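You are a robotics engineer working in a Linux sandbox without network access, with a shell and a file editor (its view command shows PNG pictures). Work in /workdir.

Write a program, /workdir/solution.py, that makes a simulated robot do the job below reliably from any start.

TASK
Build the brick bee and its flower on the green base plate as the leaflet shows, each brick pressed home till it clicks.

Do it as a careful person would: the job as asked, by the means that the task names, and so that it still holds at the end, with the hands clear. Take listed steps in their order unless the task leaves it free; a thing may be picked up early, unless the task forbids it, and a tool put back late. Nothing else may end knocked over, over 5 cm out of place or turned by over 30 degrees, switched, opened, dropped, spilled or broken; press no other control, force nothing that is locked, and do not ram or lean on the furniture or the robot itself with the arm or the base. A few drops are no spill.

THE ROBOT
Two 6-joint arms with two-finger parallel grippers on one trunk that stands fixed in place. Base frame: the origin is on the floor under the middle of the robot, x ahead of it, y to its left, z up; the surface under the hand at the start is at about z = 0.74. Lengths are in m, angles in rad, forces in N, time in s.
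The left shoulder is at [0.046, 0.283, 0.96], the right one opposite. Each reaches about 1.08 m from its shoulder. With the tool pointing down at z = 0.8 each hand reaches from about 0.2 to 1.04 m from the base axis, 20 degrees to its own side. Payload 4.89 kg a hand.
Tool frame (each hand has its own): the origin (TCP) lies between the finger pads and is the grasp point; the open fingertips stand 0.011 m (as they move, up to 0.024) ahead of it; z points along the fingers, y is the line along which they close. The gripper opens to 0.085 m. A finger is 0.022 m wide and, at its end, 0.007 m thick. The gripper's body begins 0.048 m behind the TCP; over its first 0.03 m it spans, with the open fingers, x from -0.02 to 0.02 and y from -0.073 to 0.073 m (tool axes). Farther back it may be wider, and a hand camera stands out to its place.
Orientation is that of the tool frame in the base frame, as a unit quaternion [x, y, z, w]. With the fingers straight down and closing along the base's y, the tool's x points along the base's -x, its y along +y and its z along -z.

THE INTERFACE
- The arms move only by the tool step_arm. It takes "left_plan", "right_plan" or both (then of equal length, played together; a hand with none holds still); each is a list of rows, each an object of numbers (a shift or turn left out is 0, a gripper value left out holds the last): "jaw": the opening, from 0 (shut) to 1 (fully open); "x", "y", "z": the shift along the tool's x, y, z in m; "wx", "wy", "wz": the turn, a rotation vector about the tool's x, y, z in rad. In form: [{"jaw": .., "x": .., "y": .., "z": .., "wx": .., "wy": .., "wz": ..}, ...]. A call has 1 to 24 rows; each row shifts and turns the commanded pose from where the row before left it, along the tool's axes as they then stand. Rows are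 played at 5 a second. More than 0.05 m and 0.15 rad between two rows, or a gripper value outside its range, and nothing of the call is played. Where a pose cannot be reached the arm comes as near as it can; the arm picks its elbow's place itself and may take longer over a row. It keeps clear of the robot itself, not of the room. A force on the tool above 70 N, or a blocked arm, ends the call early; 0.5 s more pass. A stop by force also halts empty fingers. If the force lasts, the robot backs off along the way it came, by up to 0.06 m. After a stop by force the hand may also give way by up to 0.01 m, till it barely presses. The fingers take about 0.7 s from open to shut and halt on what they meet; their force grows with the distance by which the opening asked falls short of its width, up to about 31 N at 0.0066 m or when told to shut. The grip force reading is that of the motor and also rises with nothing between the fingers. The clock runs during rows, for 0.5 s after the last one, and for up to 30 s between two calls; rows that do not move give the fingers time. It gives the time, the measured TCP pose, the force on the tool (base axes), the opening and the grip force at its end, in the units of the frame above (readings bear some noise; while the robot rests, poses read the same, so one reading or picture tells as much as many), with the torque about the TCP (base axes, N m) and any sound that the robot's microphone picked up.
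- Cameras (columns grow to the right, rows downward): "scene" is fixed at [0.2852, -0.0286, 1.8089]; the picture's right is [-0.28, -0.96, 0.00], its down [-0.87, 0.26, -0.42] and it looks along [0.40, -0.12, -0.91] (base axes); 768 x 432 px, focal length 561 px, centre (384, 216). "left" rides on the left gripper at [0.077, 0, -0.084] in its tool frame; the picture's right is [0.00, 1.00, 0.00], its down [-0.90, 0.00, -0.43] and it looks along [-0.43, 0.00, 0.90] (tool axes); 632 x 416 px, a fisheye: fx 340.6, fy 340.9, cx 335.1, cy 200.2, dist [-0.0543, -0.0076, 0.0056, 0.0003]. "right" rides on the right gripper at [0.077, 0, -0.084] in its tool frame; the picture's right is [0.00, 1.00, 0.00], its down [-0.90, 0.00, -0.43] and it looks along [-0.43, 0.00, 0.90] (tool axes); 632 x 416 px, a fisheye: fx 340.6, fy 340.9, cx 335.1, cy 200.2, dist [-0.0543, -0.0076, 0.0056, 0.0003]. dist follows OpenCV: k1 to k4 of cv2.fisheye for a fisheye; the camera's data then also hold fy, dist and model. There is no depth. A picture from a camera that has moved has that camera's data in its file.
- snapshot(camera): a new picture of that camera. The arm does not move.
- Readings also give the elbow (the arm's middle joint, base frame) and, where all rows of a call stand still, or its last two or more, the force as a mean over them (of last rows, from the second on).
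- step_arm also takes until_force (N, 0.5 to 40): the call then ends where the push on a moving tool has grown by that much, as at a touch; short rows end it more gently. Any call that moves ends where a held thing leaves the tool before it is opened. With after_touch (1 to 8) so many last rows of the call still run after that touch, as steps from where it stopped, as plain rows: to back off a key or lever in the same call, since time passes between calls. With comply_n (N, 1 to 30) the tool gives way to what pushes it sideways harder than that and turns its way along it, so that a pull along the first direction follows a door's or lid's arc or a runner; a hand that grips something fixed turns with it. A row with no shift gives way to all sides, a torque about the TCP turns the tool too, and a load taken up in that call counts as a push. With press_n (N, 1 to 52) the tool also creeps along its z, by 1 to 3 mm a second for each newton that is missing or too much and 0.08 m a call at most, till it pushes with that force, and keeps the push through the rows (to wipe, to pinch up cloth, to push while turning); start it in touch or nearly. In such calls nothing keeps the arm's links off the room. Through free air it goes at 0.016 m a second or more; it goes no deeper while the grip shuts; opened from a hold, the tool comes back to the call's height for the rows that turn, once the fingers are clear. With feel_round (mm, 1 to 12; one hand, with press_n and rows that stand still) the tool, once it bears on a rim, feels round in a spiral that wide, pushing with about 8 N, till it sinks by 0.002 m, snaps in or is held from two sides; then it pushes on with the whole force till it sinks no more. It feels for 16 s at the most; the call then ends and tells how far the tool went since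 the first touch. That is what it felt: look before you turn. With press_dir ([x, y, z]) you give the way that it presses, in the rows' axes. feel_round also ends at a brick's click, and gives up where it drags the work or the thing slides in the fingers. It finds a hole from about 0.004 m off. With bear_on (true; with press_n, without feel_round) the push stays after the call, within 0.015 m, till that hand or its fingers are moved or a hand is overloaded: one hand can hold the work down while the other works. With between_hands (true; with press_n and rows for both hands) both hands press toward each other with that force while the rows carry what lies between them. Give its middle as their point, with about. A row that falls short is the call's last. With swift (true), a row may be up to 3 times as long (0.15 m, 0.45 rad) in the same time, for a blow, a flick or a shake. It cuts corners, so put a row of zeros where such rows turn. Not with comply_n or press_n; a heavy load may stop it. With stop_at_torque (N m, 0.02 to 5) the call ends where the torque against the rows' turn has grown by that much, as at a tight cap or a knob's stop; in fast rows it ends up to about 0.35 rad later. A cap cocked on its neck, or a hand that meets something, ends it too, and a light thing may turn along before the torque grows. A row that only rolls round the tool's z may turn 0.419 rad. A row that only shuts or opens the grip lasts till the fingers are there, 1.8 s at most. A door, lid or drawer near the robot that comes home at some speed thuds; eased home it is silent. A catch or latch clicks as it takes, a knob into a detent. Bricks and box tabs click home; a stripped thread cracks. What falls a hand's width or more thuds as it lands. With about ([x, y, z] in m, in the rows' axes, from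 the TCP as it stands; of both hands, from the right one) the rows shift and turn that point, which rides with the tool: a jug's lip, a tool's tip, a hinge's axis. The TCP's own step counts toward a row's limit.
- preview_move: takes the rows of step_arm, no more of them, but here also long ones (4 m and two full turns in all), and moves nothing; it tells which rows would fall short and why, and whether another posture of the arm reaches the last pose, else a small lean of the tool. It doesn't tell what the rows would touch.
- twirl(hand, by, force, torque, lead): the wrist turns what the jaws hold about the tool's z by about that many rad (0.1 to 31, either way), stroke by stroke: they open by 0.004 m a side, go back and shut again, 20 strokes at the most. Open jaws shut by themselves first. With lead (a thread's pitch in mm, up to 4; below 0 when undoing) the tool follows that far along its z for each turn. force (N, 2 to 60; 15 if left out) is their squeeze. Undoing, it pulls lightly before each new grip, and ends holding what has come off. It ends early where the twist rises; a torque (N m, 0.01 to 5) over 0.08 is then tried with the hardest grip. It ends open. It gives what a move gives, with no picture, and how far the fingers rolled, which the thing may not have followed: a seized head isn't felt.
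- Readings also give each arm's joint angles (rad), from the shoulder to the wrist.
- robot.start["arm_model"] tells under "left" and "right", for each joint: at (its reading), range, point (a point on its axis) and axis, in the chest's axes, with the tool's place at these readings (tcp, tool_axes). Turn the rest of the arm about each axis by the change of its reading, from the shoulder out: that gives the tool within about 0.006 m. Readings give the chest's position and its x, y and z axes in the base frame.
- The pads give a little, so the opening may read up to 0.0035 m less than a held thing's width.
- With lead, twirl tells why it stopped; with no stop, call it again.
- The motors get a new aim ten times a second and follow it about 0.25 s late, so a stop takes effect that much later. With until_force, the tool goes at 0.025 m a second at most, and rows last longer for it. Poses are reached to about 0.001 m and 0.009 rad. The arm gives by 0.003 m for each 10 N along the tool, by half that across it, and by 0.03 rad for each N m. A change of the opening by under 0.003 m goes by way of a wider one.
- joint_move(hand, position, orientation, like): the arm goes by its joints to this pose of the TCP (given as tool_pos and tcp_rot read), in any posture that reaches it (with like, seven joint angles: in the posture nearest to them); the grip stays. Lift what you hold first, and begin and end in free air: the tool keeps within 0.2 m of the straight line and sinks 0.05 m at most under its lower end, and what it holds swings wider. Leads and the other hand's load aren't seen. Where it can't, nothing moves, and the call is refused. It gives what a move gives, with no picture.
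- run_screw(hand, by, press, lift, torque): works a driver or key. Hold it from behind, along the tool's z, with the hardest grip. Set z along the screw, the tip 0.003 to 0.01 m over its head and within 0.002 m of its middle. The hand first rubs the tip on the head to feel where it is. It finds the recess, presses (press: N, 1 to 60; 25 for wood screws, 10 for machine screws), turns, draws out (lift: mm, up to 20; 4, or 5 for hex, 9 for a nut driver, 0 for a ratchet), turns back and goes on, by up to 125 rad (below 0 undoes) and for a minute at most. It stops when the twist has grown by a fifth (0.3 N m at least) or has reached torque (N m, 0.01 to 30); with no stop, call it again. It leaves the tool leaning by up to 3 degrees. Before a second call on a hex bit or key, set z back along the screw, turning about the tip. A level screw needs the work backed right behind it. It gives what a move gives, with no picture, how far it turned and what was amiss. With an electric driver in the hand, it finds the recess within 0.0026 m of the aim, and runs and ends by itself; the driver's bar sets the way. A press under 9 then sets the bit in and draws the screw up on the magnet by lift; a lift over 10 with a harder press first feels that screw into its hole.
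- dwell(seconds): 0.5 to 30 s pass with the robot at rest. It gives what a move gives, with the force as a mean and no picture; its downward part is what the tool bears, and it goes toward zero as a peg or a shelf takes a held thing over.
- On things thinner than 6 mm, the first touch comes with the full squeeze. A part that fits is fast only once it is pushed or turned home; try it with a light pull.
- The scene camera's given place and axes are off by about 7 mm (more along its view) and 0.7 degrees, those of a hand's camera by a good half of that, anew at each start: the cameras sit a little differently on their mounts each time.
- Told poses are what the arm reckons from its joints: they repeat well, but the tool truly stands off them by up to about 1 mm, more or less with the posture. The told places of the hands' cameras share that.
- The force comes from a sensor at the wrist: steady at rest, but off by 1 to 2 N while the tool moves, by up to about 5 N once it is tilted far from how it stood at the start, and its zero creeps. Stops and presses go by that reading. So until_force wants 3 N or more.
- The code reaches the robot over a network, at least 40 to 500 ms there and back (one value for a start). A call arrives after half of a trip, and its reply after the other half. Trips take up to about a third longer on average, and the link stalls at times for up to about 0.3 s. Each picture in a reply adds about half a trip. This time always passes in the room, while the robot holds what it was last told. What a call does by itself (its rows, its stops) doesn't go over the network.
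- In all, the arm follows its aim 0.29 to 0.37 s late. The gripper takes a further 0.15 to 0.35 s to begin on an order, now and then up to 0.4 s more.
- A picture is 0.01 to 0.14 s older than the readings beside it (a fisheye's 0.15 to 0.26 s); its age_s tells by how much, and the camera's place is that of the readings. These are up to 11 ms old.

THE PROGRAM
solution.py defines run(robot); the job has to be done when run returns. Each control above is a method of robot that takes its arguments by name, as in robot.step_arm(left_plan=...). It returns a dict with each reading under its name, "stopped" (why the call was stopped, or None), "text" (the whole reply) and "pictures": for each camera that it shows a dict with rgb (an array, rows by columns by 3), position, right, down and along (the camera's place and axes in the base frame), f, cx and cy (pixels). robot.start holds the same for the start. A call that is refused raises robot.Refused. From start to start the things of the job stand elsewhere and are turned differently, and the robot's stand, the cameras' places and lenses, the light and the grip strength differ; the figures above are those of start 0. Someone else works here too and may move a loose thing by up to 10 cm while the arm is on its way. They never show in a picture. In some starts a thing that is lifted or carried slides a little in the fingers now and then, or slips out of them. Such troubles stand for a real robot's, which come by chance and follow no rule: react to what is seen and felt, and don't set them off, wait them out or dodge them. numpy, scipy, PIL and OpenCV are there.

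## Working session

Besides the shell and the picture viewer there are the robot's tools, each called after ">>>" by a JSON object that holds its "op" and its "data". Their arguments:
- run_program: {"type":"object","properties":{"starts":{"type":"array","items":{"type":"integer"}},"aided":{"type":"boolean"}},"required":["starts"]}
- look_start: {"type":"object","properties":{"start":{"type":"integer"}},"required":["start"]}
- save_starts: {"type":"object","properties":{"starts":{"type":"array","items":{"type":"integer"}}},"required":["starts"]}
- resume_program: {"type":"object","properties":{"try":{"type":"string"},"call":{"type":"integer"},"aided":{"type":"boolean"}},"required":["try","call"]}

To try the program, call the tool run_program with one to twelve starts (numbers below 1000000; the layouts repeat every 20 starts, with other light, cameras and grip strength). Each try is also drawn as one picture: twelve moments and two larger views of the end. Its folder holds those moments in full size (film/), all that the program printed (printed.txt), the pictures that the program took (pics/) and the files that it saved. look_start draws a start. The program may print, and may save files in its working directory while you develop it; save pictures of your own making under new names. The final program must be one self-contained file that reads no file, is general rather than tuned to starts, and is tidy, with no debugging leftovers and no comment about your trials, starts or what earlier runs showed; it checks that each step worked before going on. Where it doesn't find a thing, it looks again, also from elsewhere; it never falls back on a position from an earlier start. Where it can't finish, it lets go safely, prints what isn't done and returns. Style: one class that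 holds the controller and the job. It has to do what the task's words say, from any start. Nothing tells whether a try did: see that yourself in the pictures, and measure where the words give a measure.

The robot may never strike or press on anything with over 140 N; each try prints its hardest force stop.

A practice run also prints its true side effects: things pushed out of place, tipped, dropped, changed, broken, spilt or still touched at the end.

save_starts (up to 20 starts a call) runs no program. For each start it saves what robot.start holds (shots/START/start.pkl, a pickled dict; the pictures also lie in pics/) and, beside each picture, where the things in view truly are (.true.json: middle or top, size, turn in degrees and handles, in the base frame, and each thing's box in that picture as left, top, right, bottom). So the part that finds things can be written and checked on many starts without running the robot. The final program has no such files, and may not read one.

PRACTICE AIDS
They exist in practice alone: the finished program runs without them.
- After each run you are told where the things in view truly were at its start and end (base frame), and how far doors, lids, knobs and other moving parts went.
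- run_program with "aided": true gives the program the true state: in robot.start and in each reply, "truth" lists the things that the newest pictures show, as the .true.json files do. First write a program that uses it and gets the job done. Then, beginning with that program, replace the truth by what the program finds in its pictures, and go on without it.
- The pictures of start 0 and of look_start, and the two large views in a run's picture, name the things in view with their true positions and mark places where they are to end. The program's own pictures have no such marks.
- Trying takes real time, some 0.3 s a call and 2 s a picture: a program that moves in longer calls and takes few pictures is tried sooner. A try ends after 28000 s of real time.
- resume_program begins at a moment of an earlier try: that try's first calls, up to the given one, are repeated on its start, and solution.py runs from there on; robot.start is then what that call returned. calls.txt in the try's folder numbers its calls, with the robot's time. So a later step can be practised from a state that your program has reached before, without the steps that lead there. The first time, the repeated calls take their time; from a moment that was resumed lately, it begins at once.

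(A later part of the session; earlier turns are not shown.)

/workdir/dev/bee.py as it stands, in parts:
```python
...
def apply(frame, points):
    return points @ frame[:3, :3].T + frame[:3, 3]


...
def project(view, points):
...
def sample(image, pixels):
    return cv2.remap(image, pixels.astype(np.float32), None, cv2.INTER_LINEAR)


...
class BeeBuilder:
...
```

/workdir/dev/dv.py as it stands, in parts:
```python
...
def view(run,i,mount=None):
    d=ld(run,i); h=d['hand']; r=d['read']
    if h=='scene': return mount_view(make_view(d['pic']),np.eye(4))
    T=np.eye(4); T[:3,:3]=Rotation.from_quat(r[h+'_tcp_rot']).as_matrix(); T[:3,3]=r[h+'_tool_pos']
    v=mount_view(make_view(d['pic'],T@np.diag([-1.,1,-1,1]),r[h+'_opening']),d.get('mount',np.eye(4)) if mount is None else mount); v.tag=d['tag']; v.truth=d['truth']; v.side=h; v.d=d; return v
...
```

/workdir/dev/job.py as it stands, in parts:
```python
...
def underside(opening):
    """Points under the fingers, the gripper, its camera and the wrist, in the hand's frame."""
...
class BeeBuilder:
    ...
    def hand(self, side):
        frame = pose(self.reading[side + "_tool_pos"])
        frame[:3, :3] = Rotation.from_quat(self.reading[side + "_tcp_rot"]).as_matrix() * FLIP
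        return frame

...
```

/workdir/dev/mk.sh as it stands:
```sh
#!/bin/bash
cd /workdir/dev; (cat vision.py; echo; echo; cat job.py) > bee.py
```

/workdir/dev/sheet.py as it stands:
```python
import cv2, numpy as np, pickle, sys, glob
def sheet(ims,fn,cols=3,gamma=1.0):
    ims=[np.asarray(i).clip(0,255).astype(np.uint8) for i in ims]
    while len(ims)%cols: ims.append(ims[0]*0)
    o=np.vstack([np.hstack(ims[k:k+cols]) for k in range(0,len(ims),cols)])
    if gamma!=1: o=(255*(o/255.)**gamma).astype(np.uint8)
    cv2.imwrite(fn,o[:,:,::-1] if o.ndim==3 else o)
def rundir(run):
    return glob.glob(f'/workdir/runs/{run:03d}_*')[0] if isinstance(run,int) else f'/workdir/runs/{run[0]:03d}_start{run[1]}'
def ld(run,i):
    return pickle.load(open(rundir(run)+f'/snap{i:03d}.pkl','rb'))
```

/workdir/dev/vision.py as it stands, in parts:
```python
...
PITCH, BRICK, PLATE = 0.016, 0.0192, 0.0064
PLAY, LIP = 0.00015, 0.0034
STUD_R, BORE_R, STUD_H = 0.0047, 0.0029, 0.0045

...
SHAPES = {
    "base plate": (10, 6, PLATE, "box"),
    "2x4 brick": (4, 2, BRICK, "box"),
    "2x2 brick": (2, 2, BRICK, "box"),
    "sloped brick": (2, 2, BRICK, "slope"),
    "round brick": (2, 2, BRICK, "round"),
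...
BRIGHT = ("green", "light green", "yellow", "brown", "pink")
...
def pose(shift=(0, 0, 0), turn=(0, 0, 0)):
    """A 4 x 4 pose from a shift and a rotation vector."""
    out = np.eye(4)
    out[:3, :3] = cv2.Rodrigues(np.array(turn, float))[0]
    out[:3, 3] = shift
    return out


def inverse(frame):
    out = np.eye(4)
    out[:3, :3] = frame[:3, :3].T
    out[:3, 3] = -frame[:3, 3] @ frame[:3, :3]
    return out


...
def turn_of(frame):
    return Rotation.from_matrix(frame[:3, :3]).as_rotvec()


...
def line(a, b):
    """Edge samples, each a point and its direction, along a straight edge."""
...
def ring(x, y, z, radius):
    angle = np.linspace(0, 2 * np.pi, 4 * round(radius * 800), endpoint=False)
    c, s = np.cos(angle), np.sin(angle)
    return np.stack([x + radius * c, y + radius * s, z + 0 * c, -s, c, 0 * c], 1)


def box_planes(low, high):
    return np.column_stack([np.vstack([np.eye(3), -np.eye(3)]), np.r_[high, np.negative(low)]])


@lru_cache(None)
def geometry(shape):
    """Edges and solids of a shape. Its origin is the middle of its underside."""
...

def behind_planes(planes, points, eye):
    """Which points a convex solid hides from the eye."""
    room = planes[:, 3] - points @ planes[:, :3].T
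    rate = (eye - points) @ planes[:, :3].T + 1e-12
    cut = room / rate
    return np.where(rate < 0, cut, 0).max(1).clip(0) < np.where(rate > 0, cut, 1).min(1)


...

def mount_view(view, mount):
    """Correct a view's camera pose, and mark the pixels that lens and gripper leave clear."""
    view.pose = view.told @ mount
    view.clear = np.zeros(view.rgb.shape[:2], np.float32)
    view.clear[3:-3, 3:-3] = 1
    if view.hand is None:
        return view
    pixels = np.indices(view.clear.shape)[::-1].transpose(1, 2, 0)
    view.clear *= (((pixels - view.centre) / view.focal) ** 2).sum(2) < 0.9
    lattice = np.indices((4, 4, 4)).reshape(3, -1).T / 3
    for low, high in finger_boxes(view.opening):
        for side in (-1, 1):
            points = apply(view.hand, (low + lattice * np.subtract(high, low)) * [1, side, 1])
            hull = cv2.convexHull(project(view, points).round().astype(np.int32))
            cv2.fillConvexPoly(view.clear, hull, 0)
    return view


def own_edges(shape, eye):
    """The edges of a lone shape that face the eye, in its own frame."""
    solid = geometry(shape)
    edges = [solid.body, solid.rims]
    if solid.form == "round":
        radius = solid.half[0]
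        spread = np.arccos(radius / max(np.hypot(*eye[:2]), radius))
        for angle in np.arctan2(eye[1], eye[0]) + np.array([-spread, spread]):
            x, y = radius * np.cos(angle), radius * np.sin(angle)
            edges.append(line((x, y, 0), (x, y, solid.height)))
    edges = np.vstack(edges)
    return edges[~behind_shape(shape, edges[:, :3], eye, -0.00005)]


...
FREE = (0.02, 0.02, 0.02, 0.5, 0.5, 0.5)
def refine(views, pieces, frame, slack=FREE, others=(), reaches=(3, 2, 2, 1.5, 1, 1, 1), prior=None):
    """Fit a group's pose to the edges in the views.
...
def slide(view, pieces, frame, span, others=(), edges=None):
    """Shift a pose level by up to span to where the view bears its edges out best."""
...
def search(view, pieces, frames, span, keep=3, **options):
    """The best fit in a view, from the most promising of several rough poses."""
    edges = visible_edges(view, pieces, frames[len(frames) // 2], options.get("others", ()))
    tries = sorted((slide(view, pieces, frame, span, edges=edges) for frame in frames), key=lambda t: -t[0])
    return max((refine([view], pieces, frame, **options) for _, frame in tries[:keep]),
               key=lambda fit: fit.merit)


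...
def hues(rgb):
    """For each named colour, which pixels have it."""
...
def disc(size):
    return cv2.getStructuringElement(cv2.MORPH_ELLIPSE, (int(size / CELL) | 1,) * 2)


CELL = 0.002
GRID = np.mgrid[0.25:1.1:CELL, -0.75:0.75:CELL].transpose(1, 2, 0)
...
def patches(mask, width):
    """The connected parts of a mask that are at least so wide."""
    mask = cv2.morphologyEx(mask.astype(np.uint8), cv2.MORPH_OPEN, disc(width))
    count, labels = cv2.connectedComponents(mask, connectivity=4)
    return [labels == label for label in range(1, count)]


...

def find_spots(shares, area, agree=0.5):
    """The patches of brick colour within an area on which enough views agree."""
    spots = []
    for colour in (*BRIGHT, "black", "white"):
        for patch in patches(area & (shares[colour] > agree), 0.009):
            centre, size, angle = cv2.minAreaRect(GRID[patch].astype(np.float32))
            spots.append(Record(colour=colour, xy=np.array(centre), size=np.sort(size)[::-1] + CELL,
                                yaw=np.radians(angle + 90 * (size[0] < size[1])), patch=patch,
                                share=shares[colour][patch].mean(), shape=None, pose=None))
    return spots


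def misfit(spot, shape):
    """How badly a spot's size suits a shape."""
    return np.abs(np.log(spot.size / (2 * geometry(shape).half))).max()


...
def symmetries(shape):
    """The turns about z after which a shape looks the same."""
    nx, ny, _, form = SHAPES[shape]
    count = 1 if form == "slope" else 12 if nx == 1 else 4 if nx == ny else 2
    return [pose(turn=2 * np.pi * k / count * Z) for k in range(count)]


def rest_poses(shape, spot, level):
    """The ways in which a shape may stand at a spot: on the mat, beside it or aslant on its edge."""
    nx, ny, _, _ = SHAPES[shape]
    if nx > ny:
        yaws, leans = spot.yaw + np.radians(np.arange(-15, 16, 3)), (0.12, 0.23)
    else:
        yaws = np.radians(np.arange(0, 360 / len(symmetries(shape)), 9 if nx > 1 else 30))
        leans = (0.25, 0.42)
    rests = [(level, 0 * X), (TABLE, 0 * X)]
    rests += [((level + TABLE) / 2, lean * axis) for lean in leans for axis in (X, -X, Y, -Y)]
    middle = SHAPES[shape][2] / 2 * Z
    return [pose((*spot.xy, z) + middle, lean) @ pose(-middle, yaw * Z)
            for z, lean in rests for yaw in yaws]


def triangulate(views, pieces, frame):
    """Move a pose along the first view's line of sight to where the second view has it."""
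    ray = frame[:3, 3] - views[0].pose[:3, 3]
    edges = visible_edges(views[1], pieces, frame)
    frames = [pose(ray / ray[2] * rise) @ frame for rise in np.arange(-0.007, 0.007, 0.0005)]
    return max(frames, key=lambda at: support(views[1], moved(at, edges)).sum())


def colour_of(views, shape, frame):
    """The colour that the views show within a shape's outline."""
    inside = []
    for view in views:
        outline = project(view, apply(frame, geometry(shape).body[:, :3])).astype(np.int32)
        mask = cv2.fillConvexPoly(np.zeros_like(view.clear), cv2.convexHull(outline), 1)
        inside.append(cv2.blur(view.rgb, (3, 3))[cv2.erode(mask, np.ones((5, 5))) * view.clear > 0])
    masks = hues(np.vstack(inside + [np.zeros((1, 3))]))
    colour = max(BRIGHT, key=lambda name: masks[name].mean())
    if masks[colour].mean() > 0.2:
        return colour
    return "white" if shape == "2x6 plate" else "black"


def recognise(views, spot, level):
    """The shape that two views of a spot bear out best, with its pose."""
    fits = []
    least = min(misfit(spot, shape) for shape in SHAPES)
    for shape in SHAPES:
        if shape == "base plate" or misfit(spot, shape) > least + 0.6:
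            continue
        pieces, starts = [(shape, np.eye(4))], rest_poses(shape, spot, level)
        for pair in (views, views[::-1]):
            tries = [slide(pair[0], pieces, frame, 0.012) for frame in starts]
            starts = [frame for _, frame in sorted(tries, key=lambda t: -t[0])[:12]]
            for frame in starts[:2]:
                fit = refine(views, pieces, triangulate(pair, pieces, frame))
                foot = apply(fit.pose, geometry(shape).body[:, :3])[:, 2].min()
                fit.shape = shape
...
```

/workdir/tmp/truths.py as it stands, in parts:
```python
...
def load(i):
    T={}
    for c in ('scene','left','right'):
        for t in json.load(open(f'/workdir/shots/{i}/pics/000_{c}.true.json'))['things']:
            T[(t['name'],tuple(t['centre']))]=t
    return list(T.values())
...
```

```bash
cd /workdir/dev; cat > t7.py <<'EOF'
from dv import *
import re, bee
def cases(run):
    L=open(rundir(run)+'/log.txt').read().splitlines(); last=None; click=False
    for l in L:
        m=re.search(r'snap (\d+)',l)
        if m: last=int(m.group(1))
        if l.startswith('OFF') and 'click' in l: click=True
        if l.startswith('OFF seen') and click: click=False; yield last
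        if l.startswith('NO CLICK') and abs(float(l.split('<')[1].split()[2]))<1.5: yield last
for run in ((10,2),(11,6),(14,2),(14,4),(14,6)):
    for i in cases(run):
        v=view(run,i); d=v.d; sh,p=d['held']; built=d['built']; at=bee.PLAN[len(built)-1][2]
        if run==(11,6) and len(built)>2: continue
        m=refine([v],built,d['base'],(0.005,0.005,0.001,0.0005,0.0005,0.1),[(sh,v.hand@p)])
        mf=refine([v],built,m.pose,FREE,[(sh,v.hand@p)])
        true=m.pose@at; R=v.hand[:3,:3]
        free=refine([v],[(sh,I)],true,(0.003,0.003,0.003,0.001,0.001,0.05))
        con=refine([v],[(sh,I)],true,(0.003,0.003,0.00001,0.0001,0.0001,0.05))
        f=lambda T:(T[:3,3]-true[:3,3])@R*1e3
        print(run,i,sh,'q %.2f %.2f'%(m.quality,con.quality),'told',f(v.hand@p),'level',f(free.pose),'zfix',f(con.pose),'modelfree',f(mf.pose@at),np.degrees(turn_of(mf.pose@inverse(m.pose)))@R)
EOF
python3 t7.py
```

```text
(10, 2) 29 2x4 brick q 0.82 0.76 told [ 0.76 -0.13 -1.99] level [ 0.27  0.02 -0.31] zfix [ 0.02  0.03 -0.  ] modelfree [ 0.09 -0.02 -0.02] [-0.13 -0.46 -0.04]
(10, 2) 40 2x4 brick q 0.79 0.76 told [ 0.46 -0.23 -0.73] level [ 0.36 -0.06 -0.41] zfix [ 0.06 -0.05 -0.  ] modelfree [ 0.04 -0.01  0.15] [ 0.02 -0.37 -0.  ]
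(11, 6) 29 2x4 brick q 0.75 0.53 told [ 0.69  0.29 -1.32] level [ 0.51  0.15 -0.44] zfix [ 0.19  0.17 -0.  ] modelfree [ 0.09 -0.03 -0.11] [-0.12 -0.21 -0.04]
(11, 6) 40 2x4 brick q 0.67 0.52 told [ 1.18  0.22 -0.89] level [ 0.44 -0.03 -0.56] zfix [ 0.   -0.03 -0.  ] modelfree [ 0.02 -0.02  0.12] [ 0.09 -0.31  0.01]
(14, 2) 29 2x4 brick q 0.45 0.50 told [-0.51  0.13 -3.6 ] level [-0.29  0.32 -0.72] zfix [-0.68  0.38  0.02] modelfree [-0.18  0.21 -0.5 ] [-0.52 -0.07  0.06]
(14, 4) 74 2x2 brick q 0.44 0.63 told [-0.48  0.16 -0.25] level [-0.86 -0.02 -0.05] zfix [-0.9  -0.01 -0.  ] modelfree [-0.08 -0.05 -0.61] [-0.03  0.51  0.01]
(14, 4) 87 2x2 brick q 0.61 0.70 told [ 0.46 -0.29 -0.24] level [-0.02 -0.18  0.11] zfix [ 0.07 -0.18 -0.  ] modelfree [-0.47 -0.43  0.17] [ 0.21  0.18 -0.55]
(14, 4) 150 2x2 plate q 0.56 0.54 told [ 0.56  0.25 -0.09] level [ 0.96  0.28 -0.79] zfix [ 0.39  0.31 -0.  ] modelfree [ 0.3  -0.06 -0.48] [-0.01  0.56  0.02]
(14, 6) 141 1x1 round brick q 0.62 0.48 told [0.08 0.41 0.84] level [0.24 0.02 0.46] zfix [ 0.59  0.01 -0.01] modelfree [ 0.66  0.06 -0.33] [-0.12  0.69 -0.24]
```

```bash
cd /workdir/dev; python3 - <<'EOF'
from bee import *
import pickle
st=pickle.load(open('../shots/0/start.pkl','rb'))
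b=BeeBuilder(Record(start=st)); print(b.arms); print(st['arm_model']['left']['range'],st['arm_model']['right']['range'])
from dv import *
v=[view((14,2),i) for i in (69,70)]
P=pose((0.6625,0.2435,0.749+0.0104),np.radians(13)*Z)
ims=[]
for w in v:
    g=np.mgrid[-0.02:0.02:0.0001,-0.07:0.0:0.0001].transpose(1,2,0)[...,::-1]
    ims.append(sample(w.rgb,project(w,apply(P,np.dstack([g,0*g[...,0]])))))
sheet(ims,'../tmp/a.png',2,0.5)
EOF
```

```text
{'left': namespace(shoulder=array([0.0602, 0.42  , 0.9601]), length=np.float64(0.8169649687526996), aside=np.float64(-0.13400363999999998), wrist=np.float64(0.09996552999999993), tool=np.float64(0.24205283000000002)), 'right': namespace(shoulder=array([ 0.0602, -0.42  ,  0.9601]), length=np.float64(0.8170918835796604), aside=np.float64(0.13402883999999998), wrist=np.float64(0.09995332999999999), tool=np.float64(0.24197117))}
[[-2.96706, 2.96706], [-1.65806, 1.95477], [0.0, 0.0], [0.03491, 2.86234], [-1.15192, 4.76475], [-2.96706, 2.96706], [-3.05433, 3.05433]] [[-2.96706, 2.96706], [-1.65806, 1.95477], [0.0, 0.0], [0.03491, 2.86234], [-1.15192, 4.76475], [-2.96706, 2.96706], [-3.05433, 3.05433]]
```

View /workdir/tmp/a.png

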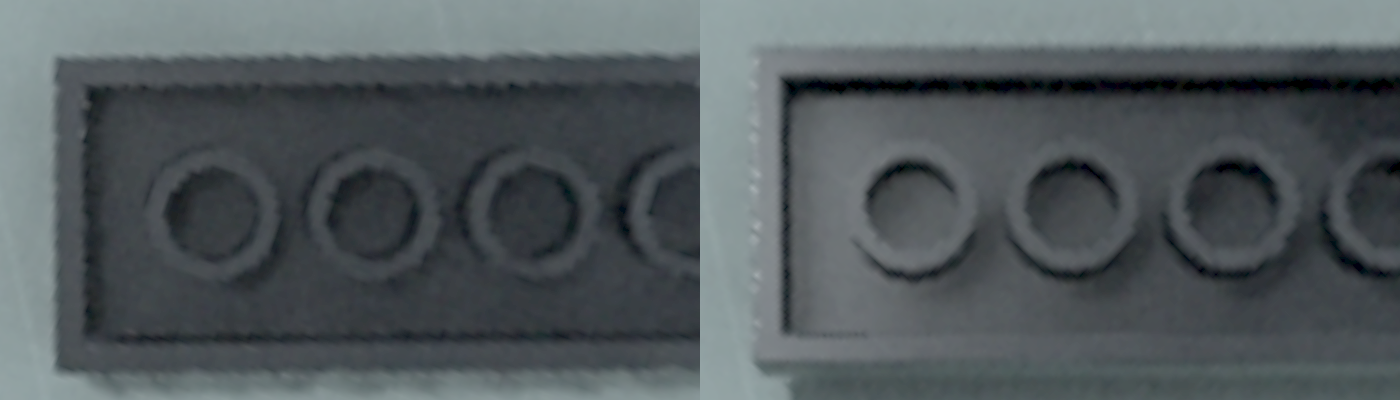

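```bash
cd /workdir/dev; python3 - <<'EOF'
s=open('vision.py').read()
s=s.replace('''PLAY, LIP = 0.00015, 0.0034
STUD_R, BORE_R, STUD_H = 0.0047, 0.0029, 0.0045''','''PLAY, LIP, WALL = 0.00015, 0.0034, 0.003
STUD_R, BORE_R, TUBE_R, STUD_H = 0.0047, 0.0029, 0.0065, 0.0045''')
a=s.index('@lru_cache(None)\ndef geometry'); b=s.index('def behind_planes')
s=s[:a]+'''def loop(corners):
    return [line(a, b) for a, b in zip(corners, corners[1:] + corners[:1])]


def lattice(nx, ny):
    return [((i - (nx - 1) / 2) * PITCH, (j - (ny - 1) / 2) * PITCH) for i in range(nx) for j in range(ny)]


@lru_cache(None)
def geometry(shape):
    """Edges and solids of a shape. Its origin is the middle of its underside."""
    nx, ny, h, form = SHAPES[shape]
    a, b = nx * PITCH / 2 - PLAY, ny * PITCH / 2 - PLAY
    studs = [(x, y) for x, y in lattice(nx, ny) if form != "slope" or x < 0]
    posts = [(x, y, STUD_R, h - 0.001, h + STUD_H) for x, y in studs]
    planes = box_planes((-a, -b, 0), (a, b, h))
    hollow = [ring(x, y, 0, r) for x, y in lattice(nx - 1, ny - 1) for r in (STUD_R, TUBE_R)]
    if form == "round":
        body, planes = [ring(0, 0, 0, a), ring(0, 0, h, a)], None
        hollow.append(ring(0, 0, 0, a - WALL))
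        posts.append((0, 0, a, 0, h))
    else:
        side = [(-a, h), (-a, 0), (a, 0), (a, h)]
        if form == "slope":
            side[3:] = [(a, LIP), (0, h)]
            planes = np.vstack([planes, np.array([h - LIP, 0, a, a * h]) / np.hypot(h - LIP, a)])
        body = [line((x, -b, z), (x, b, z)) for x, z in side]
        body += loop([(x, -b, z) for x, z in side]) + loop([(x, b, z) for x, z in side])
        hollow += loop([(i * (a - WALL), j * (b - WALL), 0) for i, j in ((1, 1), (1, -1), (-1, -1), (-1, 1))])
    rims = [ring(x, y, z, r) for x, y in studs
            for z, r in ((h + STUD_H, STUD_R), (h + STUD_H, BORE_R), (h, STUD_R))]
    return Record(half=np.array([a, b]), height=h, middle=h / 2 * Z, form=form, studs=np.array(studs),
                  body=np.vstack(body), rims=np.vstack(rims), hollow=np.vstack(hollow),
                  points=np.vstack(body + rims)[:, :3], planes=planes, posts=np.array(posts))


'''+s[b:]
s=s.replace("    edges = [solid.body, solid.rims]\n","    edges = [solid.body, solid.rims] + [solid.hollow] * int(eye[2] < 0)\n")
s=s.replace("    lattice = np.indices((4, 4, 4)).reshape(3, -1).T / 3\n","    cube = np.indices((4, 4, 4)).reshape(3, -1).T / 3\n")
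s=s.replace('''            points = apply(view.hand, (low + lattice * np.subtract(high, low)) * [1, side, 1])
            hull = cv2.convexHull(project(view, points).round().astype(np.int32))
            cv2.fillConvexPoly(view.clear, hull, 0)
''','''            points = apply(view.hand, (low + cube * np.subtract(high, low)) * [1, side, 1])
            view.clear *= 1 - silhouette(view, points)
''')
s=s.replace('''def mount_view(view, mount):''','''def silhouette(view, points):
    hull = cv2.convexHull(project(view, points).round().astype(np.int32))
    return cv2.fillConvexPoly(np.zeros(view.rgb.shape[:2], np.uint8), hull, 1)


def mount_view(view, mount):''')
a=s.index('def find_spots('); b=s.index('def misfit(')
s=s[:a]+'''def make_spot(colour, patch, share=1.0):
    centre, size, angle = cv2.minAreaRect(GRID[patch].astype(np.float32))
    return Record(colour=colour, xy=np.array(centre), size=np.sort(size)[::-1] + CELL, patch=patch,
                  yaw=np.radians(angle + 90 * (size[0] < size[1])), share=share, shape=None, pose=None)


def find_spots(shares, area, agree):
    """The patches of brick colour within an area on which enough views agree."""
    return [make_spot(colour, patch, shares[colour][patch].mean())
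            for colour in (*BRIGHT[1:], "black", "white")
            for patch in patches(area & (shares[colour] > agree), 0.009)]


def find_plate(shares, area):
    """The green patch that is most like the base plate, if there is one."""
    green = cv2.morphologyEx((area & (shares["green"] > 0.4)).astype(np.uint8), cv2.MORPH_OPEN, disc(0.009))
    green = cv2.morphologyEx(green, cv2.MORPH_CLOSE, disc(0.08))
    spots = [make_spot("green", patch) for patch in patches(green, 0.009)]
    return min(spots, key=lambda spot: misfit(spot, "base plate"), default=None)


'''+s[b:]
a=s.index('def rest_poses('); b=s.index('def triangulate(')
s=s[:a]+'''def tumbles(shape):
    """The turns that lay a shape on each of its faces."""
    nx, ny, _, form = SHAPES[shape]
    quarters = [0 * Y, 2 * Y, -Y] + [X] * (nx > ny) + [X, -X, 1.5 * Y] * (form == "slope")
    spins = (0.5, 1.0) if shape == "round brick" else ()
    return ([pose(turn=np.pi / 2 * turn) for turn in quarters]
            + [pose(turn=-np.pi / 2 * Y) @ pose(turn=spin * Z) for spin in spins])


def rest_poses(shape, spot, levels, toppled):
    """The ways in which a shape may lie at a spot: on either level, or aslant between them."""
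    nx, ny, _, _ = SHAPES[shape]
    solid, faces, leans = geometry(shape), [np.eye(4)], (0.12, 0.23) if nx > ny else (0.25, 0.42)
    yaws = np.radians(np.arange(0, 360 / len(symmetries(shape)), 9 if nx > 1 else 30))
    if nx > ny:
        yaws = spot.yaw + np.radians(np.arange(-15, 16, 3))
    if toppled:
        faces, leans = tumbles(shape), (*leans, 1.6 * leans[1])
        yaws = np.r_[yaws, yaws + np.pi] if nx > 4 else np.radians(np.arange(0, 360, 9))
    rests = [(level, 0 * X) for level in levels]
    rests += [(min(levels), lean * axis) for lean in leans for axis in (X, -X, Y, -Y)]
    frames = []
    for (level, lean), yaw, face in product(rests, yaws, faces):
        frame = pose((*spot.xy, 0), lean) @ pose(turn=yaw * Z) @ face @ pose(-solid.middle)
        frames.append(pose((level - apply(frame, solid.points)[:, 2].min()) * Z) @ frame)
    return frames


'''+s[b:]
a=s.index('def colour_of(')
s=s[:a]+'''def colour_of(views, shape, frame):
    """The colour that the views show within a shape's outline."""
    inside = []
    for view in views:
        mask = silhouette(view, apply(frame, geometry(shape).points))
        inside.append(cv2.blur(view.rgb, (3, 3))[cv2.erode(mask, np.ones((5, 5))) * view.clear > 0])
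    masks = hues(np.vstack(inside + [np.zeros((1, 3))]))
    colour = max(BRIGHT, key=lambda name: masks[name].mean())
    if masks[colour].mean() > 0.2:
        return colour
    return "white" if shape == "2x6 plate" else "black"


def recognise(views, spot, shape, levels, toppled, others):
    """How well two views of a spot bear out a shape, in its likeliest poses."""
    fits, pieces = [], [(shape, np.eye(4))]
    starts = rest_poses(shape, spot, levels, toppled)
    for pair in (views, views[::-1]):
        tries = [slide(pair[0], pieces, frame, 0.012) for frame in starts]
        starts = [frame for _, frame in sorted(tries, key=lambda t: -t[0])[:12 + len(tries) // 10]]
        for frame in starts[:12 if toppled else 2]:
            fit = refine(views, pieces, triangulate(pair, pieces, frame), others=others)
            foot = apply(fit.pose, geometry(shape).points)[:, 2].min()
            fit.shape = shape
            fit.merit *= 1 if min(levels) - 0.0025 < foot < max(levels) + 0.0025 else 0.7
            fits.append(fit)
    return fits
'''
open('vision.py','w').write(s)
EOF
sed -n '/    def read_survey/,/    def calibrate/p' job.py | head -5
```

```text
    def read_survey(self, views):
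        """Note the loose things in a survey; gives the spot that is most like the base plate."""
        shares = colour_shares([mount_view(v, self.mounts[v.camera]) for v in views], TABLE + 0.015)
        self.table = map_table(shares)
        spots = find_spots(shares, self.table.area)
```

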